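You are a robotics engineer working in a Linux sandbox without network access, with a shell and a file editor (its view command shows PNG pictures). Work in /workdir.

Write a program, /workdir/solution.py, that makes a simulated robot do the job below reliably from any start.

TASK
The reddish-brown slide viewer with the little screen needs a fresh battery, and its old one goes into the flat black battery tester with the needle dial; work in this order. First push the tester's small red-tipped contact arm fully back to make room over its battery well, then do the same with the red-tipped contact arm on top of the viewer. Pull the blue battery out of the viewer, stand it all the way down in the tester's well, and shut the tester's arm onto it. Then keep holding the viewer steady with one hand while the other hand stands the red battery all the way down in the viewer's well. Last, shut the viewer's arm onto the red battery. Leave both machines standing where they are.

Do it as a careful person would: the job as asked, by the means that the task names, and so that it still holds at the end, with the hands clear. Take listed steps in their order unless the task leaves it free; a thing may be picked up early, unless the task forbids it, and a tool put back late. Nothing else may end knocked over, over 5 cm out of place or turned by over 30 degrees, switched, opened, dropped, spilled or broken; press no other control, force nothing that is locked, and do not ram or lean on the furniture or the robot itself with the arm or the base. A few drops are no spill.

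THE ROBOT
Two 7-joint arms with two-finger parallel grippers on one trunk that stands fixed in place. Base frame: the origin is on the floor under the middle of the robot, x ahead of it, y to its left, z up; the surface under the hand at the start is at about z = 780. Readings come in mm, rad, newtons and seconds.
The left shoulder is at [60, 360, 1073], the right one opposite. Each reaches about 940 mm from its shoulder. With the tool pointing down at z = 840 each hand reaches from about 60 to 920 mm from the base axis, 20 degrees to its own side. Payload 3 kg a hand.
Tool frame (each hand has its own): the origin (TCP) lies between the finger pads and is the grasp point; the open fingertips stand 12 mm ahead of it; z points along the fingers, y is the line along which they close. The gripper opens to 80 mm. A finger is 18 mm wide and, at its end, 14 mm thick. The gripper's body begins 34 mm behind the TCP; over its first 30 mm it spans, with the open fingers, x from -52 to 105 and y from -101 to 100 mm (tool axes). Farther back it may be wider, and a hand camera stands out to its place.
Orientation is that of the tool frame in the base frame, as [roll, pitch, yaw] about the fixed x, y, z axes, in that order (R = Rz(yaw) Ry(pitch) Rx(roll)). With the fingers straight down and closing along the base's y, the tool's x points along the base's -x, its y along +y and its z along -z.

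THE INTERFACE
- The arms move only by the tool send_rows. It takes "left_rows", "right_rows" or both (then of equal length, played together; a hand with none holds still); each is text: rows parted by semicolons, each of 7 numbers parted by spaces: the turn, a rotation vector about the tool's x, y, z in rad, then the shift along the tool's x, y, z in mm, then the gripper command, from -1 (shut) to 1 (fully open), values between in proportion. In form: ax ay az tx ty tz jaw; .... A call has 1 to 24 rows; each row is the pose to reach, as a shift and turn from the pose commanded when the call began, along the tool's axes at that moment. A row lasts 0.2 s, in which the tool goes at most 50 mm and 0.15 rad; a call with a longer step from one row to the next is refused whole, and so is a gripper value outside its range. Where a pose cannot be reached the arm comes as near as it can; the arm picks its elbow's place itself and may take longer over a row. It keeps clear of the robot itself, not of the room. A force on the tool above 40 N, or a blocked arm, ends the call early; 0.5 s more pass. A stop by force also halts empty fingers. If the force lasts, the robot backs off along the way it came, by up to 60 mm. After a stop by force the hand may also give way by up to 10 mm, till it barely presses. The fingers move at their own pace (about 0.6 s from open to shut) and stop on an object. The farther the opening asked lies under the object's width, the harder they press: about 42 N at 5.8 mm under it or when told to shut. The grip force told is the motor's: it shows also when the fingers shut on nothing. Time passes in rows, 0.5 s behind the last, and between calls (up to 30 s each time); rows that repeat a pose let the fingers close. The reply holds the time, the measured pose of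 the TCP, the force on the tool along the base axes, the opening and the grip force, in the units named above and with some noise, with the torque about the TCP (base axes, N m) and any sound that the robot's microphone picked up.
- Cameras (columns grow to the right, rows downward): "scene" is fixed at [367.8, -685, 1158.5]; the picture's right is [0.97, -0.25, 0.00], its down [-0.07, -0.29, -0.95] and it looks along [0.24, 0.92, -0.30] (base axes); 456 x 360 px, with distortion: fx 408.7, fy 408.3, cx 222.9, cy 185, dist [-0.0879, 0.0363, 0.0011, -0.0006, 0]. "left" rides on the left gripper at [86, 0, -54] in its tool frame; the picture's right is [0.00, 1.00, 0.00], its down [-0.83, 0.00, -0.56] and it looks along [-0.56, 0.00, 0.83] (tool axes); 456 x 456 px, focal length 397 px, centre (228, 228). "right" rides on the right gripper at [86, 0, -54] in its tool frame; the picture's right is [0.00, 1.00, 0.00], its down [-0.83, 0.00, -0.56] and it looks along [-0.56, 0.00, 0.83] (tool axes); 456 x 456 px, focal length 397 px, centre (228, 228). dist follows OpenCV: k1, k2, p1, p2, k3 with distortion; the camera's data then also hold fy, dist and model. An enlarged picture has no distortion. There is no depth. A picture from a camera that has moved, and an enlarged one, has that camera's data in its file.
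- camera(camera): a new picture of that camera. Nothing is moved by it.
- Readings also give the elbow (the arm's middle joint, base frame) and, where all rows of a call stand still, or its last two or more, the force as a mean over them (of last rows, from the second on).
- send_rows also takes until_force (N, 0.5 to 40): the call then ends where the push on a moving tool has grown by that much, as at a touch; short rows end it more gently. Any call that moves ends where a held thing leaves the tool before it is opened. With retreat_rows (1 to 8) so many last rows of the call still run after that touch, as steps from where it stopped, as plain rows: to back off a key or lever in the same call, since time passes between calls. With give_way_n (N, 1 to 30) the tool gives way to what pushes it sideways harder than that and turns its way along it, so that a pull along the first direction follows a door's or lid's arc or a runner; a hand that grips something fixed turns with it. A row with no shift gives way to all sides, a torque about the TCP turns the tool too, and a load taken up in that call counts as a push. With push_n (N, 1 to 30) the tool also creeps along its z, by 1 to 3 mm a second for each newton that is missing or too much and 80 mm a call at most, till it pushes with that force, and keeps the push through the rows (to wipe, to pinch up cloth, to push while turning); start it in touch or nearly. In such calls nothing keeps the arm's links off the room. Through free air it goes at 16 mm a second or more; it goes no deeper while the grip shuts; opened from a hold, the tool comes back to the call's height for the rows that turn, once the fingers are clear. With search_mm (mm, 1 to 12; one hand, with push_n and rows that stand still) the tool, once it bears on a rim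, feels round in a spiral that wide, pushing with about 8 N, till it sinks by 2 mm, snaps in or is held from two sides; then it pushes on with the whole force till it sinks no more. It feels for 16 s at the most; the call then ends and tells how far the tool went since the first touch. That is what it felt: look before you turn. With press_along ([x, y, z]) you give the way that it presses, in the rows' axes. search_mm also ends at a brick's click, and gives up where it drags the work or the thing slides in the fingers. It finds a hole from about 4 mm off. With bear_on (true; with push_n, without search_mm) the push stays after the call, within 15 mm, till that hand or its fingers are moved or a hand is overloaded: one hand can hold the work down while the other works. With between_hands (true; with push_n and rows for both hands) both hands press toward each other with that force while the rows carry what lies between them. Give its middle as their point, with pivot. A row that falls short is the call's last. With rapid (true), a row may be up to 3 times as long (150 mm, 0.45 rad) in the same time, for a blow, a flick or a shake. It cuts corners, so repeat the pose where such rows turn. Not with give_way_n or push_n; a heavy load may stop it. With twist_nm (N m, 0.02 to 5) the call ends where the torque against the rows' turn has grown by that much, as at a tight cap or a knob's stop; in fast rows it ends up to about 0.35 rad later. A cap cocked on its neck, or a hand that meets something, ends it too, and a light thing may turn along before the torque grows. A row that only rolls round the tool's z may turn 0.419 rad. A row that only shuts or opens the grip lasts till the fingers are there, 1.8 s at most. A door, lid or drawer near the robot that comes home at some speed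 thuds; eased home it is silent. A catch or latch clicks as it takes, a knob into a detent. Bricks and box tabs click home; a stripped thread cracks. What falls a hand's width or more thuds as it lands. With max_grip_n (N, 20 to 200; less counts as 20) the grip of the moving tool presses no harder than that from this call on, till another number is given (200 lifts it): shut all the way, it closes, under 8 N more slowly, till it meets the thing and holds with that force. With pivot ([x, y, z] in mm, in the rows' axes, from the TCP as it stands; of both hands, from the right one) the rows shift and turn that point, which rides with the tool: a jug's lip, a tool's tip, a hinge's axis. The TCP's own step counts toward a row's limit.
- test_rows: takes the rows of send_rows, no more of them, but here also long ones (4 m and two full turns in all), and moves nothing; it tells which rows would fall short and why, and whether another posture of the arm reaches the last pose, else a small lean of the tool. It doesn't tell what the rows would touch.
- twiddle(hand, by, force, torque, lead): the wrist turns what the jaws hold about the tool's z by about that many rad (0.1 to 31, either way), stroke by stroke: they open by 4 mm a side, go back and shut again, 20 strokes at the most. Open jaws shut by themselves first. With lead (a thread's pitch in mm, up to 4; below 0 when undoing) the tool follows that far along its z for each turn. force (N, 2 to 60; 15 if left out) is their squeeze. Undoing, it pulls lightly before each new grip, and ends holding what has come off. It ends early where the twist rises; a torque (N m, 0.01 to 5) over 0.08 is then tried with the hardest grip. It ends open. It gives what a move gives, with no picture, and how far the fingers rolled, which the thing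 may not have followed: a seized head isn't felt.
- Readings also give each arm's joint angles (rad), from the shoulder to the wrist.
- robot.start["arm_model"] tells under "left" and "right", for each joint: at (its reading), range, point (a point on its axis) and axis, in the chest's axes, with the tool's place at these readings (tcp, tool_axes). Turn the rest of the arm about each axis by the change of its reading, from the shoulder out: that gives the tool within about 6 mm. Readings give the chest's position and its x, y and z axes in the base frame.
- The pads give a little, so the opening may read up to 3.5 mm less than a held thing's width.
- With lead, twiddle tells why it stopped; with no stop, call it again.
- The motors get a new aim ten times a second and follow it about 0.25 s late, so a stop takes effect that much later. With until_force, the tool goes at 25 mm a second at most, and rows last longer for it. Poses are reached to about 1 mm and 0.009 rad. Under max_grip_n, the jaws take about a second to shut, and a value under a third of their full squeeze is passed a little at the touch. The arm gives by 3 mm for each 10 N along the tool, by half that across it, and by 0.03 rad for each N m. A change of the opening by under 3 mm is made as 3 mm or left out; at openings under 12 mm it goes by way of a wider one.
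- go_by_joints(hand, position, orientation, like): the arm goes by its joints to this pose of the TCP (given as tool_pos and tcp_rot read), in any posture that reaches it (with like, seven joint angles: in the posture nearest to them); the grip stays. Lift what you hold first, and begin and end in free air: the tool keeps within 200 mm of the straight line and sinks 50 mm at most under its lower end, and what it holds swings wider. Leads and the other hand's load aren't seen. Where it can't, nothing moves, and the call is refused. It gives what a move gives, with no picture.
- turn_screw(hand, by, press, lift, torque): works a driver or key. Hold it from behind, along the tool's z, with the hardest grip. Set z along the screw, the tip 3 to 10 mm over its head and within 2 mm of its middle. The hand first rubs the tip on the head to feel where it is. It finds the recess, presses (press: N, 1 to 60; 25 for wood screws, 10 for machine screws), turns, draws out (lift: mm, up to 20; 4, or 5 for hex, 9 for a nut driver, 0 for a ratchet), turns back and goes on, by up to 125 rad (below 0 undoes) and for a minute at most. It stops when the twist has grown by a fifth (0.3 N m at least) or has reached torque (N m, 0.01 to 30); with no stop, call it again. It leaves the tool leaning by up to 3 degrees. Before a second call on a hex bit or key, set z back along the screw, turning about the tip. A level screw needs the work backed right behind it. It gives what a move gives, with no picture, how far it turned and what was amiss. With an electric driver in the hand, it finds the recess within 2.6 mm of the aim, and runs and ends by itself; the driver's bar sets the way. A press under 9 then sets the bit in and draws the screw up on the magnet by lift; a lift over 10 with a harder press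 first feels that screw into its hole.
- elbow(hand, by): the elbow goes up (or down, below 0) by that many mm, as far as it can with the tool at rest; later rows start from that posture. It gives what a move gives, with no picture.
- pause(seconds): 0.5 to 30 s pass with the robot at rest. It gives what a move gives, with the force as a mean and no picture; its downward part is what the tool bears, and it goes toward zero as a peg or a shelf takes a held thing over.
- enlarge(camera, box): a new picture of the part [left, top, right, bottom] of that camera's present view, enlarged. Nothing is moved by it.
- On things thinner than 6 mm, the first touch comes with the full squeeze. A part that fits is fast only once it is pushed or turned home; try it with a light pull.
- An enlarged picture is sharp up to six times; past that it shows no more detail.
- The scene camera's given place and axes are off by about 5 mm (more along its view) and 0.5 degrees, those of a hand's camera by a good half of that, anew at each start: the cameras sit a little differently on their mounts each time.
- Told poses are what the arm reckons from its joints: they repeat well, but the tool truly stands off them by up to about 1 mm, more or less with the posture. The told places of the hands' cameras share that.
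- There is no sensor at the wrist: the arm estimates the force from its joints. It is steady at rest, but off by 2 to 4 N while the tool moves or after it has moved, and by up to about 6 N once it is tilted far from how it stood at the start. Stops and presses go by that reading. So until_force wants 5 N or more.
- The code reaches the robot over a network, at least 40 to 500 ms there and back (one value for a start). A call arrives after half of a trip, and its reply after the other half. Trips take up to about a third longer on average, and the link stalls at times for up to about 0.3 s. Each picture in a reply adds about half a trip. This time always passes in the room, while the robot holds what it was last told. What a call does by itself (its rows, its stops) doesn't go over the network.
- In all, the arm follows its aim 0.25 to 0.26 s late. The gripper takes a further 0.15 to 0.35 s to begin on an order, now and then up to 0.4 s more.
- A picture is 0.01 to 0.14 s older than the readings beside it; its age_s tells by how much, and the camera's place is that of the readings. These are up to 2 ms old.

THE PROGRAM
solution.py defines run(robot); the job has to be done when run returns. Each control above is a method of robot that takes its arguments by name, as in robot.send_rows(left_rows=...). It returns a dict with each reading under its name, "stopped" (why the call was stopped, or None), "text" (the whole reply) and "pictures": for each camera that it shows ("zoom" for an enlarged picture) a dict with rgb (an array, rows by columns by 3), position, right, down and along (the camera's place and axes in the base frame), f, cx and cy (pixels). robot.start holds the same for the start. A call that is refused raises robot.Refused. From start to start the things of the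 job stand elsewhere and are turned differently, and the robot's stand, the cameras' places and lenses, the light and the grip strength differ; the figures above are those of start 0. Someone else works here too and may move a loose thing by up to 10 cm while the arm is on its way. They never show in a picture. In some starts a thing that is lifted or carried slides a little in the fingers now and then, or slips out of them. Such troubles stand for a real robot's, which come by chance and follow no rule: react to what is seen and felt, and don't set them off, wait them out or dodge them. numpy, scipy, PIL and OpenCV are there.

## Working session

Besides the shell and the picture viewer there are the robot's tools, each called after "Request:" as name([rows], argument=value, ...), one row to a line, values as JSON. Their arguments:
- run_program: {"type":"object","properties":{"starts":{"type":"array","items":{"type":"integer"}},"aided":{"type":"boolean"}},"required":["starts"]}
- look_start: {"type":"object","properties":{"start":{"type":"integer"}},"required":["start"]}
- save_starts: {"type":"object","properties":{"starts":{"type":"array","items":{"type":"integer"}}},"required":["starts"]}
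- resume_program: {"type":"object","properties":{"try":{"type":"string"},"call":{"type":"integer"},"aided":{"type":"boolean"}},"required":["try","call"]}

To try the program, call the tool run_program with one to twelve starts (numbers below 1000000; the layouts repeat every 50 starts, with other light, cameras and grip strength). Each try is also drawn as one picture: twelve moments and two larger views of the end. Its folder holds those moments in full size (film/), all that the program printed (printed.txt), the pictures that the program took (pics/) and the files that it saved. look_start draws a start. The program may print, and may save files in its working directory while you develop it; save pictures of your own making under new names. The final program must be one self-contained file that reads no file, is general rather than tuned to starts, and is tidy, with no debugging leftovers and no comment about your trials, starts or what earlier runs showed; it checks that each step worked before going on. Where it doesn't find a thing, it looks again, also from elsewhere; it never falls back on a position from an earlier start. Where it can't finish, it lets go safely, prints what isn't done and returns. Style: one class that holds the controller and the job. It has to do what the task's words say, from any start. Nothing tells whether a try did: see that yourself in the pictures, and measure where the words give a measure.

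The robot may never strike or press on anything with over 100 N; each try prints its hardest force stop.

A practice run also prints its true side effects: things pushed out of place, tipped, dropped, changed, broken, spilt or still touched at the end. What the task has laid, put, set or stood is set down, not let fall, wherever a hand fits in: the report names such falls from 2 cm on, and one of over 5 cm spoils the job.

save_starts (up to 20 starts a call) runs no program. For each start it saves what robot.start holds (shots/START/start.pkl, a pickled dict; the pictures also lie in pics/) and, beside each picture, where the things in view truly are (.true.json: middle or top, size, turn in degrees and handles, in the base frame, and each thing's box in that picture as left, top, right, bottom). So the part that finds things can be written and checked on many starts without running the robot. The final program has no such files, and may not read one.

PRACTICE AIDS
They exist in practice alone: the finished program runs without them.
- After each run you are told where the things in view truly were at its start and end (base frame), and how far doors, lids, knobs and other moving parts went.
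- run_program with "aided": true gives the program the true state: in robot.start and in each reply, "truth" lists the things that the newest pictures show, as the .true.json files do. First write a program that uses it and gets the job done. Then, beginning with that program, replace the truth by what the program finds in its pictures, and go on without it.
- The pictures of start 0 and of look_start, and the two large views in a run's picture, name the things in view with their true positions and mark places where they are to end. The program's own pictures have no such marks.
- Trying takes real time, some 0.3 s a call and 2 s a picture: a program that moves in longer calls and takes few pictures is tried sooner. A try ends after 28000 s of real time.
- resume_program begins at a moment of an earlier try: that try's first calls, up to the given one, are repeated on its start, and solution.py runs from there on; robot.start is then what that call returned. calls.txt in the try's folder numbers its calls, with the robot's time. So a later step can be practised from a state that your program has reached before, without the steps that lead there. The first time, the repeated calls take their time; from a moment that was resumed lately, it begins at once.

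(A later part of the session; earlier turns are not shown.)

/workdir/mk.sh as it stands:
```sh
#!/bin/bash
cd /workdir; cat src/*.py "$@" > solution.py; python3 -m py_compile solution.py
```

Request:
run_program(starts=[744,703,708,711,716,730], aided=true)

```text
start 744: the program ran to its end; ended at 532 s after 274 calls; force stops 0; side effects: none; picture: runs/053_start744/film.png
truly, at the start (base frame, mm): tester contact arm middle [577.0, 90.0, 846.0], turned to -0.0 degrees (shut 0.0, open 100.0); viewer contact arm middle [506.0, -169.0, 877.0], turned to 1.8 degrees (shut 0.0, open 100.0); battery middle [514.0, -168.0, 850.0], turned 99.0 degrees; tester well top [585.0, 90.0, 795.0], turned -90.0 degrees; slide viewer middle [490.0, -130.0, 827.0], turned -81.0 degrees; battery middle [622.0, -189.0, 805.0], turned -36.0 degrees; viewer battery well top [514.0, -168.0, 825.0], turned -81.0 degrees; test key middle [560.0, 152.0, 824.0], slid to -0.0 (shut 0.0, open 4.0); battery tester middle [580.0, 130.0, 812.0], turned -90.0 degrees; viewer switch middle [445.0, -177.0, 816.0], turned to 0.0 degrees (shut 0.0, open 60.0); book plate middle [722.0, 285.0, 780.0], turned -88.0 degrees; old statement middle [722.0, 110.0, 780.0], turned -92.0 degrees; rechargeable battery middle [800.0, -390.0, 805.0], turned -71.0 degrees; tare key middle [702.0, 436.0, 805.0], slid to -0.0 (shut 0.0, open 4.0); rechargeable battery middle [800.0, -435.0, 805.0], turned -180.0 degrees; battery middle [800.0, -480.0, 805.0], turned -157.0 degrees
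truly, at the end (base frame, mm): tester contact arm middle [580.0, 90.0, 847.0], turned to 1.4 degrees (shut 0.0, open 100.0); viewer contact arm middle [506.0, -169.0, 877.0], turned to 1.5 degrees (shut 0.0, open 100.0); battery middle [586.0, 91.0, 820.0], turned 157.0 degrees; tester well top [587.0, 90.0, 795.0], turned -89.0 degrees; slide viewer middle [490.0, -130.0, 827.0], turned -81.0 degrees; battery middle [514.0, -168.0, 850.0], turned -83.0 degrees; viewer battery well top [514.0, -168.0, 825.0], turned -81.0 degrees; viewer switch middle [446.0, -177.0, 816.0], turned to 0.0 degrees (shut 0.0, open 60.0)
truly, parts that move: tester contact arm turns from 0 (shut) to 100 (open) degrees: -0 at the start, -0 to 100 on the way, 1.4 at the end; viewer contact arm turns from 0 (shut) to 100 (open) degrees: 1.8 at the start, 1.1 to 100 on the way, 1.5 at the end; test key slides from 0 (shut) to 4 (open) mm: -0 at the start, -0 to -0 on the way, -0 at the end; viewer switch turns from 0 (shut) to 60 (open) degrees: 0 at the start, 0 to 0 on the way, 0 at the end; tare key slides from 0 (shut) to 4 (open) mm: -0 at the start, -0 to -0 on the way, -0 at the end; sorting table left drawer slides from 0 (shut) to 288 (open) mm: 0 at the start, 0 to 0 on the way, 0 at the end; desk stapler lever turns from 0 (shut) to 36 (open) degrees: -0 at the start, -0 to -0 on the way, -0 at the end

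start 703: the program ran to its end; ended at 354 s after 177 calls; force stops 0; side effects: none; picture: runs/053_start703/film.png
truly, at the start (base frame, mm): tester contact arm middle [577.0, 140.0, 846.0], turned to -0.0 degrees (shut 0.0, open 100.0); viewer contact arm middle [621.0, -169.0, 877.0], turned to 1.8 degrees (shut 0.0, open 100.0); battery middle [621.0, -176.0, 850.0], turned 0.0 degrees; tester well top [585.0, 140.0, 795.0], turned -90.0 degrees; slide viewer middle [662.0, -159.0, 827.0], turned 180.0 degrees; battery middle [626.0, -23.0, 805.0], turned 22.0 degrees; viewer battery well top [621.0, -176.0, 825.0], turned 180.0 degrees; test key middle [560.0, 202.0, 824.0], slid to -0.0 (shut 0.0, open 4.0); battery tester middle [580.0, 180.0, 812.0], turned -90.0 degrees; old statement middle [722.0, 160.0, 780.0], turned -92.0 degrees; viewer switch middle [623.0, -108.0, 816.0], turned to 0.0 degrees (shut 0.0, open 60.0); book plate middle [722.0, 335.0, 780.0], turned -88.0 degrees; rechargeable battery middle [800.0, -340.0, 805.0], turned -71.0 degrees
truly, at the end (base frame, mm): tester contact arm middle [579.0, 141.0, 847.0], turned to 1.7 degrees (shut 0.0, open 100.0); viewer contact arm middle [621.0, -170.0, 877.0], turned to 1.4 degrees (shut 0.0, open 100.0); battery middle [587.0, 141.0, 820.0], turned 95.0 degrees; tester well top [586.0, 141.0, 795.0], turned -89.0 degrees; slide viewer middle [662.0, -160.0, 827.0], turned 180.0 degrees; battery middle [621.0, -177.0, 850.0], turned 115.0 degrees; viewer battery well top [621.0, -177.0, 825.0], turned 180.0 degrees; stamp pad middle [550.0, 550.0, 787.0], turned 90.0 degrees; test key middle [560.0, 202.0, 824.0], slid to -0.0 (shut 0.0, open 4.0); tare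 key middle [702.0, 486.0, 805.0], slid to -0.0 (shut 0.0, open 4.0); battery tester middle [581.0, 181.0, 812.0], turned -89.0 degrees
truly, parts that move: tester contact arm turns from 0 (shut) to 100 (open) degrees: -0 at the start, -0 to 100 on the way, 1.7 at the end; viewer contact arm turns from 0 (shut) to 100 (open) degrees: 1.8 at the start, 1.2 to 100 on the way, 1.4 at the end; test key slides from 0 (shut) to 4 (open) mm: -0 at the start, -0 to -0 on the way, -0 at the end; viewer switch turns from 0 (shut) to 60 (open) degrees: 0 at the start, 0 to 0 on the way, 0 at the end; tare key slides from 0 (shut) to 4 (open) mm: -0 at the start, -0 to -0 on the way, -0 at the end; number wheel turns from 0 (shut) to 270 (open) degrees: 0 at the start, 0 to 0 on the way, 0 at the end; seal press lever turns from 0 (shut) to 36 (open) degrees: -0 at the start, -0 to -0 on the way, -0 at the end; desk stapler lever turns from 0 (shut) to 36 (open) degrees: -0 at the start, -0 to -0 on the way, -0 at the end

start 708: the program ran to its end; ended at 516 s after 285 calls; force stops 0; side effects: none; picture: runs/053_start708/film.png
truly, at the start (base frame, mm): tester contact arm middle [577.0, 190.0, 846.0], turned to -0.0 degrees (shut 0.0, open 100.0); viewer contact arm middle [665.0, -13.0, 877.0], turned to 1.8 degrees (shut 0.0, open 100.0); battery middle [669.0, -20.0, 850.0], turned 27.0 degrees; tester well top [585.0, 190.0, 795.0], turned -90.0 degrees; slide viewer middle [698.0, 14.0, 827.0], turned -153.0 degrees; battery middle [442.0, 263.0, 805.0], turned -177.0 degrees; viewer battery well top [669.0, -20.0, 825.0], turned -153.0 degrees; viewer switch middle [640.0, 42.0, 816.0], turned to 0.0 degrees (shut 0.0, open 60.0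); test key middle [560.0, 252.0, 824.0], slid to -0.0 (shut 0.0, open 4.0); battery tester middle [580.0, 230.0, 812.0], turned -90.0 degrees; rechargeable battery middle [800.0, -290.0, 805.0], turned -71.0 degrees; rechargeable battery middle [800.0, -335.0, 805.0], turned -180.0 degrees; rubber stamp middle [875.0, -70.0, 819.0], turned -90.0 degrees; staple strip middle [865.0, -180.0, 783.0], turned -90.0 degrees; staple strip middle [865.0, -215.0, 783.0], turned -83.0 degrees; staple strip middle [865.0, -250.0, 783.0], turned -76.0 degrees
truly, at the end (base frame, mm): tester contact arm middle [579.0, 192.0, 847.0], turned to 1.4 degrees (shut 0.0, open 100.0); viewer contact arm middle [669.0, -12.0, 877.0], turned to 1.5 degrees (shut 0.0, open 100.0); battery middle [587.0, 192.0, 820.0], turned -125.0 degrees; tester well top [586.0, 192.0, 795.0], turned -90.0 degrees; slide viewer middle [701.0, 16.0, 827.0], turned -153.0 degrees; battery middle [674.0, -19.0, 850.0], turned -43.0 degrees; viewer battery well top [672.0, -18.0, 825.0], turned -153.0 degrees; stamp pad middle [550.0, 600.0, 787.0], turned 90.0 degrees; test key middle [561.0, 254.0, 824.0], slid to -0.0 (shut 0.0, open 4.0); battery tester middle [581.0, 232.0, 812.0], turned -90.0 degrees; tare key middle [702.0, 536.0, 805.0], slid to -0.0 (shut 0.0, open 4.0)
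truly, parts that move: tester contact arm turns from 0 (shut) to 100 (open) degrees: -0 at the start, -0 to 100 on the way, 1.4 at the end; viewer contact arm turns from 0 (shut) to 100 (open) degrees: 1.8 at the start, 1.3 to 100 on the way, 1.5 at the end; viewer switch turns from 0 (shut) to 60 (open) degrees: 0 at the start, 0 to 0 on the way, 0 at the end; test key slides from 0 (shut) to 4 (open) mm: -0 at the start, -0 to -0 on the way, -0 at the end; tare key slides from 0 (shut) to 4 (open) mm: -0 at the start, -0 to -0 on the way, -0 at the end; coin counter switch slides from 0 (shut) to 25 (open) mm: 0 at the start, 0 to 0 on the way, 0 at the end; coin counter zero key slides from 0 (shut) to 4 (open) mm: -0 at the start, -0 to -0 on the way, -0 at the end; sorting table left drawer slides from 0 (shut) to 288 (open) mm: 0 at the start, 0 to 0 on the way, 0 at the end

start 711: the program ran to its end; ended at 490 s after 265 calls; force stops 0; side effects: none; picture: runs/053_start711/film.png
truly, at the start (base frame, mm): tester contact arm middle [627.0, 90.0, 846.0], turned to -0.0 degrees (shut 0.0, open 100.0); viewer contact arm middle [459.0, -102.0, 877.0], turned to 1.8 degrees (shut 0.0, open 100.0); battery middle [458.0, -110.0, 850.0], turned -11.0 degrees; tester well top [635.0, 90.0, 795.0], turned -90.0 degrees; slide viewer middle [502.0, -101.0, 827.0], turned 169.0 degrees; battery middle [544.0, 107.0, 805.0], turned 34.0 degrees; viewer battery well top [458.0, -110.0, 825.0], turned 169.0 degrees; test key middle [610.0, 152.0, 824.0], slid to -0.0 (shut 0.0, open 4.0); battery tester middle [630.0, 130.0, 812.0], turned -90.0 degrees; book plate middle [772.0, 285.0, 780.0], turned -88.0 degrees; stamp pad middle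 [600.0, 500.0, 787.0], turned 90.0 degrees; old statement middle [772.0, 110.0, 780.0], turned -92.0 degrees; sorting table left drawer middle [661.0, 257.0, 683.0], slid to 0.0 (shut 0.0, open 288.0); rechargeable battery middle [850.0, -390.0, 805.0], turned -71.0 degrees; sorting table middle drawer middle [661.0, -250.0, 683.0], slid to 0.0 (shut 0.0, open 288.0); tare key middle [752.0, 436.0, 805.0], slid to -0.0 (shut 0.0, open 4.0)
truly, at the end (base frame, mm): tester contact arm middle [628.0, 93.0, 847.0], turned to 1.4 degrees (shut 0.0, open 100.0); viewer contact arm middle [462.0, -105.0, 877.0], turned to 1.4 degrees (shut 0.0, open 100.0); battery middle [636.0, 94.0, 820.0], turned 115.0 degrees; tester well top [635.0, 93.0, 795.0], turned -91.0 degrees; slide viewer middle [504.0, -102.0, 827.0], turned 170.0 degrees; battery middle [462.0, -113.0, 850.0], turned 87.0 degrees; viewer battery well top [461.0, -112.0, 825.0], turned 170.0 degrees; stamp pad middle [600.0, 500.0, 787.0], turned 90.0 degrees
truly, parts that move: tester contact arm turns from 0 (shut) to 100 (open) degrees: -0 at the start, -0 to 100 on the way, 1.4 at the end; viewer contact arm turns from 0 (shut) to 100 (open) degrees: 1.8 at the start, 1.2 to 100 on the way, 1.4 at the end; test key slides from 0 (shut) to 4 (open) mm: -0 at the start, -0 to -0 on the way, -0 at the end; sorting table left drawer slides from 0 (shut) to 288 (open) mm: 0 at the start, 0 to 0 on the way, 0 at the end; sorting table middle drawer slides from 0 (shut) to 288 (open) mm: 0 at the start, 0 to 0 on the way, 0 at the end; tare key slides from 0 (shut) to 4 (open) mm: -0 at the start, -0 to -0 on the way, -0 at the end; viewer switch turns from 0 (shut) to 60 (open) degrees: 0 at the start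, 0 to 0 on the way, 0 at the end; desk stapler lever turns from 0 (shut) to 36 (open) degrees: -0 at the start, -0 to -0 on the way, -0 at the end

start 716: the program ran to its end; ended at 235 s after 126 calls; force stops 0; side effects: none; picture: runs/053_start716/film.png
truly, at the start (base frame, mm): tester contact arm middle [577.0, 140.0, 846.0], turned to -0.0 degrees (shut 0.0, open 100.0); viewer contact arm middle [508.0, -172.0, 877.0], turned to 1.8 degrees (shut 0.0, open 100.0); battery middle [501.0, -173.0, 850.0], turned -84.0 degrees; tester well top [585.0, 140.0, 795.0], turned -90.0 degrees; slide viewer middle [522.0, -212.0, 827.0], turned 96.0 degrees; battery middle [709.0, -54.0, 805.0], turned -65.0 degrees; viewer battery well top [501.0, -173.0, 825.0], turned 96.0 degrees; test key middle [560.0, 202.0, 824.0], slid to -0.0 (shut 0.0, open 4.0); viewer switch middle [569.0, -168.0, 816.0], turned to 0.0 degrees (shut 0.0, open 60.0); battery tester middle [580.0, 180.0, 812.0], turned -90.0 degrees; old statement middle [722.0, 160.0, 780.0], turned -92.0 degrees; book plate middle [722.0, 335.0, 780.0], turned -88.0 degrees; rechargeable battery middle [800.0, -340.0, 805.0], turned -71.0 degrees
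truly, at the end (base frame, mm): tester contact arm middle [578.0, 140.0, 847.0], turned to 1.7 degrees (shut 0.0, open 100.0); viewer contact arm middle [507.0, -175.0, 877.0], turned to 1.4 degrees (shut 0.0, open 100.0); battery middle [587.0, 139.0, 820.0], turned 89.0 degrees; tester well top [586.0, 140.0, 795.0], turned -90.0 degrees; slide viewer middle [522.0, -215.0, 827.0], turned 96.0 degrees; battery middle [499.0, -176.0, 850.0], turned 147.0 degrees; viewer battery well top [500.0, -176.0, 825.0], turned 96.0 degrees; test key middle [561.0, 202.0, 824.0], slid to -0.0 (shut 0.0, open 4.0); viewer switch middle [569.0, -171.0, 816.0], turned to 0.0 degrees (shut 0.0, open 60.0); battery tester middle [581.0, 180.0, 812.0], turned -90.0 degrees
truly, parts that move: tester contact arm turns from 0 (shut) to 100 (open) degrees: -0 at the start, -0 to 100 on the way, 1.7 at the end; viewer contact arm turns from 0 (shut) to 100 (open) degrees: 1.8 at the start, 1.3 to 100 on the way, 1.4 at the end; test key slides from 0 (shut) to 4 (open) mm: -0 at the start, -0 to -0 on the way, -0 at the end; viewer switch turns from 0 (shut) to 60 (open) degrees: 0 at the start, 0 to 0 on the way, 0 at the end; tare key slides from 0 (shut) to 4 (open) mm: -0 at the start, -0 to -0 on the way, -0 at the end

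start 730: the program ran to its end; ended at 467 s after 220 calls; force stops 0; side effects: none; picture: runs/053_start730/film.png
truly, at the start (base frame, mm): tester contact arm middle [577.0, 190.0, 846.0], turned to -0.0 degrees (shut 0.0, open 100.0); viewer contact arm middle [436.0, -156.0, 877.0], turned to 1.8 degrees (shut 0.0, open 100.0); battery middle [436.0, -163.0, 850.0], turned 3.0 degrees; tester well top [585.0, 190.0, 795.0], turned -90.0 degrees; slide viewer middle [476.0, -144.0, 827.0], turned -177.0 degrees; battery middle [623.0, 106.0, 805.0], turned 172.0 degrees; viewer battery well top [436.0, -163.0, 825.0], turned -177.0 degrees; test key middle [560.0, 252.0, 824.0], slid to -0.0 (shut 0.0, open 4.0); battery tester middle [580.0, 230.0, 812.0], turned -90.0 degrees; rechargeable battery middle [800.0, -290.0, 805.0], turned -71.0 degrees; old statement middle [722.0, 210.0, 780.0], turned -92.0 degrees; rechargeable battery middle [800.0, -335.0, 805.0], turned -180.0 degrees; battery middle [800.0, -380.0, 805.0], turned -157.0 degrees
truly, at the end (base frame, mm): tester contact arm middle [578.0, 191.0, 847.0], turned to 1.6 degrees (shut 0.0, open 100.0); viewer contact arm middle [435.0, -157.0, 877.0], turned to 1.5 degrees (shut 0.0, open 100.0); battery middle [586.0, 191.0, 820.0], turned 16.0 degrees; tester well top [586.0, 191.0, 795.0], turned -90.0 degrees; slide viewer middle [476.0, -145.0, 827.0], turned -177.0 degrees; battery middle [436.0, -165.0, 850.0], turned -151.0 degrees; viewer battery well top [436.0, -165.0, 825.0], turned -177.0 degrees; stamp pad middle [550.0, 600.0, 787.0], turned 90.0 degrees; test key middle [561.0, 253.0, 824.0], slid to -0.0 (shut 0.0, open 4.0); battery tester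 middle [581.0, 231.0, 812.0], turned -90.0 degrees
truly, parts that move: tester contact arm turns from 0 (shut) to 100 (open) degrees: -0 at the start, -0 to 100 on the way, 1.6 at the end; viewer contact arm turns from 0 (shut) to 100 (open) degrees: 1.8 at the start, 1.2 to 100 on the way, 1.5 at the end; test key slides from 0 (shut) to 4 (open) mm: -0 at the start, -0 to -0 on the way, -0 at the end; viewer switch turns from 0 (shut) to 60 (open) degrees: 0 at the start, 0 to 0 on the way, 0 at the end; sorting table left drawer slides from 0 (shut) to 288 (open) mm: 0 at the start, 0 to 0 on the way, 0 at the end; tare key slides from 0 (shut) to 4 (open) mm: -0 at the start, -0 to -0 on the way, -0 at the end; sorting table middle drawer slides from 0 (shut) to 288 (open) mm: 0 at the start, 0 to 0 on the way, 0 at the end; seal press lever turns from 0 (shut) to 36 (open) degrees: -0 at the start, -0 to -0 on the way, -0 at the end
```

```bash
cd /workdir; for s in 744 703 708 711 716 730; do echo == $s; cat runs/053_start$s/printed.txt; grep -E "DROPPED|> pick|sight_loose|grasp|LOST|set_down" runs/053_start$s/log.txt | grep -v STOP | cut -c1-170; done
```

```text
== 744
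  136  285  72   = grasp right [514.3 -167.9 850.0 0.000 0.000] 955.59 -> None w 24.5
  153  324  80  DROPPED blue [173.0 -465.1 79.6]
  170  364  88  > pick blue tester
  182  385  94   = sight_loose #31 blue [760.0 -315.0 792.6 0.119 1.571] -> fit(82 0.61 [761.9 -313.8 792.1 0.128 1.571]) ERR 1.9 0.2 -0.9 tilt 90.0 TRUE 90
  186  392  96   = sight_loose #32 blue [761.9 -313.8 792.1 0.128 1.571] -> fit(82 0.17 [761.9 -315.6 792.0 0.194 1.571]) ERR 1.9 -1.6 -1.0 tilt 90.0 TRUE 90
  193  403  99   = grasp right [761.9 -313.8 792.1 0.128 1.571] 881.57 -> None w 24.5
  193  403  99   > set_down right blue
  209  435 107  > pick blue tester
  219  451 111   = sight_loose #35 blue [602.9 -72.5 793.0 2.625 1.571] -> fit(82 0.73 [602.1 -73.4 793.0 2.613 1.571]) ERR -1.9 1.6 0.0 tilt 90.0 TRUE 90
  222  457 113   = sight_loose #36 blue [602.1 -73.4 793.0 2.613 1.571] -> fit(82 0.77 [602.9 -73.4 793.0 2.611 1.571]) ERR -1.1 1.6 0.0 tilt 90.0 TRUE 90
  228  467 116    LOST left
  230  469 117   = grasp left [602.9 -73.4 793.0 2.611 1.571] 882.00 -> None w 0.0
  230  472 118  > pick blue tester
  242  492 122   = sight_loose #38 blue [613.5 -78.5 792.9 5.819 1.571] -> fit(82 0.85 [603.0 -73.2 792.5 8.9 1.571]) ERR -1.0 0.8 -0.5 tilt 90.0 TRUE 90
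  244  494 123  > pick blue tester
  253  508 127   = sight_loose #39 blue [603.0 -73.2 792.5 8.9 1.571] -> fit(67 0.74 [601.4 -73.1 792.3 9.0 1.571]) ERR -2.6 0.9 -0.7 tilt 90.0 TRUE 90
  256  514 129   = sight_loose #40 blue [601.4 -73.1 792.3 9.0 1.571] -> fit(68 0.71 [601.8 -73.1 791.9 9.0 1.571]) ERR -2.2 0.9 -1.1 tilt 90.0 TRUE 90
  263  524 132    LOST left
  264  525 133   = grasp left [601.8 -73.1 791.9 9.0 1.571] 881.51 -> None w 0.0
  264  528 134  > pick blue tester
  274  541 137   = sight_loose #42 blue [613.6 -79.6 792.3 5.839 1.571] -> fit(82 0.85 [603.1 -74.3 792.6 9.0 1.571]) ERR -0.9 0.7 -0.4 tilt 90.0 TRUE 90
  275  543 138  > pick blue tester
  285  557 142   = sight_loose #43 blue [603.1 -74.3 792.6 9.0 1.571] -> fit(82 0.74 [602.2 -73.8 793.0 9.0 1.571]) ERR -1.8 1.2 -0.0 tilt 90.0 TRUE 90
  288  563 144   = sight_loose #44 blue [602.2 -73.8 793.0 9.0 1.571] -> fit(82 0.82 [602.9 -73.9 792.9 9.0 1.571]) ERR -1.1 1.1 -0.1 tilt 90.0 TRUE 90
  295  573 147   = grasp left [602.9 -73.9 792.9 9.0 1.571] 881.58 -> None w 24.5
  295  573 147   > set_down left blue
  308  597 155  > pick blue tester
  318  612 160   = sight_loose #47 blue [632.6 -43.8 793.0 3.044 1.571] -> fit(68 0.60 [631.8 -43.7 792.6 3.042 1.571]) ERR -2.2 1.3 -0.4 tilt 90.0 TRUE 90
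  321  617 162   = sight_loose #48 blue [631.8 -43.7 792.6 3.042 1.571] -> fit(68 0.31 [632.8 -43.5 792.4 3.063 1.571]) ERR -1.2 1.5 -0.6 tilt 90.0 TRUE 90
  328  628 165   = grasp left [631.8 -43.7 792.6 3.042 1.571] 882.00 -> None w 24.5
  328  628 165   > set_down left blue
  352  672 178  > pick blue tester
  356  681 180   = sight_loose #53 blue [590.7 -72.8 805.0 -2.365 0.000] -> fit(59 0.44 [590.4 -74.1 805.0 -2.365 0.000]) ERR -0.6 -1.1 -0.0 tilt 0.0 TRUE 0
  359  686 182   = sight_loose #54 blue [590.4 -74.1 805.0 -2.365 0.000] -> fit(68 0.44 [590.1 -74.2 804.8 -2.365 0.000]) ERR -0.9 -1.2 -0.2 tilt 0.0 TRUE 0
  361  690 184   = sight_loose #55 blue [590.1 -74.2 804.8 -2.365 0.000] -> fit(68 0.49 [590.5 -74.3 804.6 -2.365 0.000]) ERR -0.5 -1.3 -0.4 tilt 0.0 TRUE 0
  366  697 187   = grasp right [590.5 -74.3 804.6 -2.365 0.000] 910.50 -> None w 24.5
  414  794 213  > pick red viewer
  420  803 216   = sight_loose #63 red [625.0 -189.7 805.2 0.000 0.000] -> fit(64 0.63 [621.9 -189.6 805.2 0.000 0.000]) ERR -0.1 -0.6 0.2 tilt 0.0 TRUE 0
  423  808 218   = sight_loose #64 red [621.9 -189.6 805.2 0.000 0.000] -> fit(68 0.59 [621.9 -189.8 805.1 0.000 0.000]) ERR -0.1 -0.8 0.1 tilt 0.0 TRUE 0
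  426  812 220   = sight_loose #65 red [621.9 -189.8 805.1 0.000 0.000] -> fit(68 0.66 [621.6 -189.9 805.0 0.000 0.000]) ERR -0.4 -0.9 -0.0 tilt 0.0 TRUE 0
  432  822 223    LOST right
  433  824 224   = grasp right [621.6 -189.9 805.0 0.000 0.000] 910.73 -> None w 0.0
  433  827 225  > pick red viewer
  444  840 230   = sight_loose #67 red [650.4 -157.4 792.8 0.794 1.571] -> fit(63 0.85 [652.6 -156.9 792.3 0.783 1.571]) ERR -0.4 1.1 -0.7 tilt 90.0 TRUE 90
  447  845 232   = sight_loose #68 red [652.6 -156.9 792.3 0.783 1.571] -> fit(65 0.92 [652.4 -156.7 791.7 0.781 1.571]) ERR -0.6 1.3 -1.3 tilt 90.0 TRUE 90
  453  855 235   = grasp left [652.4 -156.7 791.7 0.781 1.571] 881.80 -> None w 24.5
== 703
  131  281  67   = grasp right [621.3 -178.0 849.6 0.000 0.000] 955.36 -> None w 24.8
  141  301  73  DROPPED blue [157.4 -501.0 77.6]
  158  347  81  > pick blue tester
  175  379  87   = sight_loose #26 blue [732.7 -369.0 792.8 3.718 1.571] -> fit(63 0.86 [733.4 -365.9 792.6 3.700 1.571]) ERR 2.4 0.1 -0.4 tilt 90.0 TRUE 90
  178  384  89   = sight_loose #27 blue [733.4 -365.9 792.6 3.700 1.571] -> fit(65 0.90 [733.3 -365.7 792.5 3.695 1.571]) ERR 2.3 0.3 -0.5 tilt 90.0 TRUE 90
  186  396  92   = grasp right [733.3 -365.7 792.5 3.695 1.571] 881.76 -> None w 24.8
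  238  512 119  > pick red viewer
  244  521 122   = sight_loose #35 red [626.5 -25.1 805.5 0.000 0.000] -> fit(68 0.78 [626.1 -24.0 805.3 0.000 0.000]) ERR 0.1 -1.0 0.3 tilt 0.0 TRUE 0
  248  527 124   = sight_loose #36 red [626.1 -24.0 805.3 0.000 0.000] -> fit(68 0.77 [626.2 -23.8 804.5 0.000 0.000]) ERR 0.2 -0.8 -0.5 tilt 0.0 TRUE 0
  250  531 126   = sight_loose #37 red [626.2 -23.8 804.5 0.000 0.000] -> fit(68 0.73 [626.5 -23.6 804.3 0.000 0.000]) ERR 0.5 -0.6 -0.7 tilt 0.0 TRUE 0
  256  540 129   = grasp right [626.5 -23.6 804.3 0.000 0.000] 910.98 -> None w 24.8
  263  553 133  DROPPED red [244.0 -254.7 122.6]
  263  562 135  > pick red viewer
  286  592 143   = sight_loose #42 red [836.4 -78.1 791.9 1.878 1.571] -> fit(63 0.68 [832.7 -76.2 791.9 1.884 1.571]) ERR -1.3 0.8 -1.1 tilt 90.0 TRUE 90
  290  598 145   = sight_loose #43 red [832.7 -76.2 791.9 1.884 1.571] -> fit(65 0.66 [832.9 -76.4 792.0 1.884 1.571]) ERR -1.1 0.6 -1.0 tilt 90.0 TRUE 90
  296  609 148   = grasp left [832.9 -76.4 792.0 1.884 1.571] 880.92 -> None w 24.8
== 708
  120  253  69   = grasp right [671.5 -18.2 849.9 0.000 0.000] 955.51 -> None w 24.6
  125  265  72  LOST right
  130  281  76  > pick blue tester
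  150  319  83   = sight_loose #26 blue [820.4 -229.7 792.5 0.020 1.571] -> fit(82 0.70 [821.3 -230.3 792.3 0.014 1.571]) ERR 0.3 0.7 -0.7 tilt 90.0 TRUE 90
  153  325  85   = sight_loose #27 blue [821.3 -230.3 792.3 0.014 1.571] -> fit(82 0.69 [821.6 -230.0 792.3 0.019 1.571]) ERR 0.6 1.0 -0.7 tilt 90.0 TRUE 90
  159  336  88    LOST right
  160  338  89   = grasp right [821.6 -230.0 792.3 0.019 1.571] 881.47 -> None w 0.0
  160  346  91  > pick blue tester
  177  372  98   = sight_loose #32 blue [804.5 -230.1 792.4 0.089 1.571] -> fit(64 0.79 [804.1 -230.2 792.5 0.086 1.571]) ERR 0.1 0.8 -0.5 tilt 90.0 TRUE 90
  180  377 100   = sight_loose #33 blue [804.1 -230.2 792.5 0.086 1.571] -> fit(66 0.64 [804.3 -230.2 792.5 0.094 1.571]) ERR 0.3 0.8 -0.5 tilt 90.0 TRUE 90
  187  389 104   = grasp right [804.3 -230.2 792.5 0.094 1.571] 881.42 -> None w 49.7
  187  389 104   > set_down right blue
  211  435 117  > pick blue tester
  215  441 120   = sight_loose #38 blue [552.5 -99.4 793.0 -2.682 1.571] -> fit(68 0.57 [550.7 -95.5 792.9 -2.669 1.571]) ERR -0.3 -0.5 -0.1 tilt 90.0 TRUE 90
  218  447 122   = sight_loose #39 blue [550.7 -95.5 792.9 -2.669 1.571] -> fit(68 0.65 [551.7 -94.6 792.5 -2.671 1.571]) ERR 0.7 0.4 -0.5 tilt 90.0 TRUE 90
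  224  458 125   = grasp right [551.7 -94.6 792.5 -2.671 1.571] 882.00 -> None w 24.6
  224  458 125   > set_down right blue
  239  492 135  > pick blue tester
  243  498 138   = sight_loose #43 blue [515.6 -79.0 805.0 -2.304 0.000] -> fit(62 0.73 [515.0 -78.8 805.2 -2.304 0.000]) ERR -1.0 0.2 0.2 tilt 0.0 TRUE 0
  246  503 140   = sight_loose #44 blue [515.0 -78.8 805.2 -2.304 0.000] -> fit(68 0.76 [515.0 -79.3 805.3 -2.304 0.000]) ERR -1.0 -0.3 0.3 tilt 0.0 TRUE 0
  248  507 142   = sight_loose #45 blue [515.0 -79.3 805.3 -2.304 0.000] -> fit(62 0.71 [515.3 -79.3 804.9 -2.304 0.000]) ERR -0.7 -0.3 -0.1 tilt 0.0 TRUE 0
  253  515 145   = grasp right [515.3 -79.3 804.9 -2.304 0.000] 910.50 -> None w 24.6
  305  618 173  > pick red viewer
  311  626 176   = sight_loose #53 red [439.4 265.2 805.1 0.000 0.000] -> fit(68 0.79 [441.0 263.2 805.2 0.000 0.000]) ERR -1.0 0.2 0.2 tilt 0.0 TRUE 0
  314  631 178   = sight_loose #54 red [441.0 263.2 805.2 0.000 0.000] -> fit(68 0.07 [459.3 249.3 805.3 0.000 0.000]) ERR -46.7 -12.7 0.3 tilt 0.0 TRUE 0
  316  636 180  > pick red viewer
  326  652 184   = sight_loose #56 red [507.6 260.3 804.7 0.000 0.000] -> fit(68 0.77 [505.8 262.5 804.9 0.000 0.000]) ERR -0.2 0.5 -0.1 tilt 0.0 TRUE 0
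  329  657 186   = sight_loose #57 red [505.8 262.5 804.9 0.000 0.000] -> fit(68 0.85 [505.6 262.4 805.1 0.000 0.000]) ERR -0.4 0.4 0.1 tilt 0.0 TRUE 0
  331  661 188   = sight_loose #58 red [505.6 262.4 805.1 0.000 0.000] -> fit(62 0.77 [505.4 262.2 805.0 0.000 0.000]) ERR -0.6 0.2 -0.0 tilt 0.0 TRUE 0
  335  668 191   = grasp right [505.4 262.2 805.0 0.000 0.000] 910.24 -> None w 24.6
  342  682 196  DROPPED red [240.9 -262.7 123.6]
  380  753 212  > pick red viewer
  399  782 220   = sight_loose #70 red [810.8 -63.2 792.4 2.650 1.571] -> fit(80 0.68 [813.6 -63.5 792.0 2.618 1.571]) ERR -0.4 -1.5 -1.0 tilt 90.0 TRUE 90
  402  788 222   = sight_loose #71 red [813.6 -63.5 792.0 2.618 1.571] -> fit(82 0.67 [813.4 -63.3 791.7 2.617 1.571]) ERR -0.6 -1.3 -1.3 tilt 90.0 TRUE 90
  408  799 225   = grasp left [813.4 -63.3 791.7 2.617 1.571] 881.39 -> None w 24.8
  408  799 225   > set_down left red
  428  835 237  > pick red viewer
  437  847 243   = sight_loose #75 red [525.2 -57.8 793.0 -2.820 1.571] -> fit(63 0.80 [526.2 -60.5 792.6 -2.822 1.571]) ERR -0.8 -1.5 -0.4 tilt 90.0 TRUE 90
  440  851 245   = sight_loose #76 red [526.2 -60.5 792.6 -2.822 1.571] -> fit(66 0.82 [526.2 -60.4 792.1 -2.828 1.571]) ERR -0.8 -1.4 -0.9 tilt 90.0 TRUE 90
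  446  860 248   = grasp left [526.2 -60.4 792.1 -2.828 1.571] 882.00 -> None w 24.8
== 711
  114  246  65   = grasp right [460.8 -112.8 849.9 0.000 0.000] 955.46 -> None w 24.6
  126  272  71  DROPPED blue [153.7 -513.9 78.8]
  165  363  89  > pick blue tester
  174  382  95   = sight_loose #32 blue [775.6 -414.1 792.8 2.620 1.571] -> fit(63 0.83 [775.1 -413.6 792.7 2.616 1.571]) ERR 0.1 -0.6 -0.3 tilt 90.0 TRUE 90
  177  388  97   = sight_loose #33 blue [775.1 -413.6 792.7 2.616 1.571] -> fit(65 0.83 [775.2 -413.4 792.6 2.621 1.571]) ERR 0.2 -0.4 -0.4 tilt 90.0 TRUE 90
  184  400 100   = grasp right [775.2 -413.4 792.6 2.621 1.571] 881.80 -> None w 24.6
  234  513 128  > pick red viewer
  240  523 131   = sight_loose #42 red [545.9 107.3 805.2 0.000 0.000] -> fit(68 0.77 [543.9 106.5 805.3 0.000 0.000]) ERR -0.1 -0.5 0.3 tilt 0.0 TRUE 0
  243  527 133   = sight_loose #43 red [543.9 106.5 805.3 0.000 0.000] -> fit(68 0.79 [543.7 106.9 805.5 0.000 0.000]) ERR -0.3 -0.1 0.5 tilt 0.0 TRUE 0
  245  531 135   = sight_loose #44 red [543.7 106.9 805.5 0.000 0.000] -> fit(64 0.83 [543.7 106.6 805.5 0.000 0.000]) ERR -0.3 -0.4 0.5 tilt 0.0 TRUE 0
  249  539 138   = grasp right [543.7 106.6 805.5 0.000 0.000] 910.71 -> None w 24.6
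  256  552 143  DROPPED red [241.7 -283.5 122.6]
  295  626 161  > pick red viewer
  310  652 168   = sight_loose #57 red [862.0 -196.8 792.5 3.612 1.571] -> fit(63 0.86 [862.5 -197.0 792.4 3.606 1.571]) ERR 0.5 -0.0 -0.6 tilt 90.0 TRUE 90
  314  656 170   = sight_loose #58 red [862.5 -197.0 792.4 3.606 1.571] -> fit(66 0.83 [862.2 -197.0 792.6 3.615 1.571]) ERR 0.2 0.0 -0.4 tilt 90.0 TRUE 90
  319  665 173    LOST right
  320  667 174   = grasp right [862.2 -197.0 792.6 3.615 1.571] 881.47 -> None w 0.0
  362  749 193  > pick red viewer
  376  773 201   = sight_loose #71 red [857.3 -199.9 792.5 3.607 1.571] -> fit(63 0.89 [857.2 -199.3 792.5 3.621 1.571]) ERR 0.2 0.7 -0.5 tilt 90.0 TRUE 90
  379  777 203   = sight_loose #72 red [857.2 -199.3 792.5 3.621 1.571] -> fit(66 0.92 [856.9 -199.1 792.4 3.617 1.571]) ERR -0.1 0.9 -0.6 tilt 90.0 TRUE 90
  385  786 206    LOST right
  386  787 207   = grasp right [856.9 -199.1 792.4 3.617 1.571] 881.52 -> None w 0.0
  400  816 214  > pick red viewer
  414  842 221   = sight_loose #79 red [849.3 -199.5 793.0 0.410 1.571] -> fit(68 0.65 [836.2 -203.9 792.9 3.566 1.571]) ERR -0.8 -0.9 -0.1 tilt 90.0 TRUE 90
  415  843 222  > pick red viewer
  426  861 228   = sight_loose #82 red [836.2 -203.9 792.9 3.566 1.571] -> fit(63 0.77 [837.3 -203.2 792.8 3.570 1.571]) ERR 0.3 -0.2 -0.2 tilt 90.0 TRUE 90
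  429  866 230   = sight_loose #83 red [837.3 -203.2 792.8 3.570 1.571] -> fit(65 0.79 [837.1 -203.0 792.6 3.568 1.571]) ERR 0.1 0.0 -0.4 tilt 90.0 TRUE 90
  435  874 233   = grasp right [837.1 -203.0 792.6 3.568 1.571] 881.92 -> None w 24.6
== 716
  109  232  61   = grasp left [501.5 -176.4 849.6 0.000 0.000] 955.29 -> None w 24.7
  159  344  88  > pick red viewer
  172  368  94   = sight_loose #26 red [715.8 -52.7 805.6 0.000 0.000] -> fit(68 0.72 [710.7 -53.4 805.4 0.000 0.000]) ERR 1.7 0.6 0.4 tilt 0.0 TRUE 0
  176  374  96   = sight_loose #27 red [710.7 -53.4 805.4 0.000 0.000] -> fit(68 0.77 [710.9 -53.1 804.8 0.000 0.000]) ERR 1.9 0.9 -0.2 tilt 0.0 TRUE 0
  178  378  98   = sight_loose #28 red [710.9 -53.1 804.8 0.000 0.000] -> fit(60 0.64 [710.6 -53.1 804.8 0.000 0.000]) ERR 1.6 0.9 -0.2 tilt 0.0 TRUE 0
  183  386 101   = grasp left [710.6 -53.1 804.8 0.000 0.000] 911.09 -> None w 24.7
== 730
  138  284  65   = grasp right [436.5 -165.2 849.6 0.000 0.000] 955.50 -> None w 24.6
  157  321  75  DROPPED blue [167.5 -472.6 78.7]
  179  375  83  > pick blue tester
  194  400  89   = sight_loose #27 blue [738.8 -284.1 792.7 3.262 1.571] -> fit(68 0.60 [738.7 -282.8 792.4 3.267 1.571]) ERR 0.7 -0.8 -0.6 tilt 90.0 TRUE 90
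  198  405  91   = sight_loose #28 blue [738.7 -282.8 792.4 3.267 1.571] -> fit(68 0.48 [739.4 -283.1 792.1 3.255 1.571]) ERR 1.4 -1.1 -0.9 tilt 90.0 TRUE 90
  206  417  94   = grasp right [738.7 -282.8 792.4 3.267 1.571] 881.69 -> None w 24.5
  206  417  94   > set_down right blue
  227  457 105  > pick blue tester
  234  468 109   = sight_loose #32 blue [615.1 -17.4 805.0 -1.189 0.000] -> fit(65 0.76 [615.2 -18.6 805.0 -1.189 0.000]) ERR 0.2 -1.6 -0.0 tilt 0.0 TRUE 0
  238  474 111   = sight_loose #33 blue [615.2 -18.6 805.0 -1.189 0.000] -> fit(68 0.68 [615.1 -18.9 804.7 -1.189 0.000]) ERR 0.1 -1.9 -0.3 tilt 0.0 TRUE 0
  240  479 113   = sight_loose #34 blue [615.1 -18.9 804.7 -1.189 0.000] -> fit(68 0.60 [615.2 -18.5 804.5 -1.189 0.000]) ERR 0.2 -1.5 -0.5 tilt 0.0 TRUE 0
  247  490 116   = grasp right [615.2 -18.5 804.5 -1.189 0.000] 910.50 -> None w 24.6
  313  627 146  > pick red viewer
  318  641 149   = sight_loose #42 red [619.4 104.8 805.3 0.000 0.000] -> fit(68 0.86 [623.7 105.2 804.9 0.000 0.000]) ERR 0.7 -0.8 -0.1 tilt 0.0 TRUE 0
  322  650 151   = sight_loose #43 red [623.7 105.2 804.9 0.000 0.000] -> fit(68 0.87 [623.8 105.5 804.1 0.000 0.000]) ERR 0.8 -0.5 -0.9 tilt 0.0 TRUE 0
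  325  656 153   = sight_loose #44 red [623.8 105.5 804.1 0.000 0.000] -> fit(68 0.86 [624.1 105.6 804.2 0.000 0.000]) ERR 1.1 -0.4 -0.8 tilt 0.0 TRUE 0
  332  670 156   = grasp right [624.1 105.6 804.2 0.000 0.000] 910.81 -> None w 24.6
  339  688 160  DROPPED red [242.8 -247.0 122.5]
  352  725 166  > pick red viewer
  365  758 172   = sight_loose #51 red [828.2 -56.4 792.4 0.204 1.571] -> fit(80 0.77 [814.0 -56.6 792.3 3.327 1.571]) ERR 1.0 0.4 -0.7 tilt 90.0 TRUE 90
  367  761 173  > pick red viewer
  383  802 182   = sight_loose #54 red [814.0 -56.6 792.3 3.327 1.571] -> fit(63 0.84 [812.7 -55.3 792.2 3.335 1.571]) ERR -0.3 1.7 -0.8 tilt 90.0 TRUE 90
  387  811 184   = sight_loose #55 red [812.7 -55.3 792.2 3.335 1.571] -> fit(65 0.84 [812.9 -55.5 792.1 3.329 1.571]) ERR -0.1 1.5 -0.9 tilt 90.0 TRUE 90
  394  830 187   = grasp left [812.9 -55.5 792.1 3.329 1.571] 881.31 -> None w 24.4
```

```bash
cd /workdir; ./mk.sh; awk 'length>120' solution.py; wc solution.py; grep -nE "pickle|open\(|truth|print\(" solution.py; cp solution.py dev/solution_054.py; rm -rf src_v13; cp -r src src_v13; python3 -m pyflakes solution.py 2>&1 | head; diff dev/solution_048.py solution.py
```

```text
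 1391  9277 77394 solution.py
1057:            hand = self.is_open(name) and not self.loaded[name] and self.face(name, 0.2)
1081:                if self.is_open(name) and not self.loaded[name] and self.in_well(view, colour, name):
1161:    def is_open(self, name):
1334:            if not self.is_open(name):
1386:            print(f"Stopped: {trouble}. Not done: {'; '.join(words for words, _ in steps)}.")
python3.13: No module named pyflakes
529c529
<             costs = costs + 30 * np.sin(2 * skew) ** 2 + 15 * np.abs(skew)
---
>             costs = costs + (100 if self.clutter else 30) * np.sin(2 * skew) ** 2 + 15 * np.abs(skew)
532a533,534
>         swept = places[:, None] + np.outer(gaps / 2 + 7, np.linspace(-1, 1, 8))[..., None] * turns[:, None, :, 1]
>         costs = costs + 30 * np.maximum(-self.room_gaps(swept, np.full(8, 12), touched), 0)
940c942
<             return fit["share"] * min(fit["shown"] / 35, 1) + 0.22 * silver
---
>             return fit["share"] * (min(fit["shown"] / 35, 1) + 0.36 * silver)
1259c1261,1264
<             if not trusted(fit, 20, 0.4):
---
>             end_on_or_hidden = lies(pose) and (not above or fit["shown"] < 20)
>             if trusted(fit, 20, 0.55 if end_on_or_hidden else 0.4):
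>                 self.loose[colour] = fit["pose"]
>             elif not end_on_or_hidden:
1262c1267
<             self.loose[colour], moved = fit["pose"], fit["pose"] - pose
---
>             moved = self.loose[colour] - pose
```

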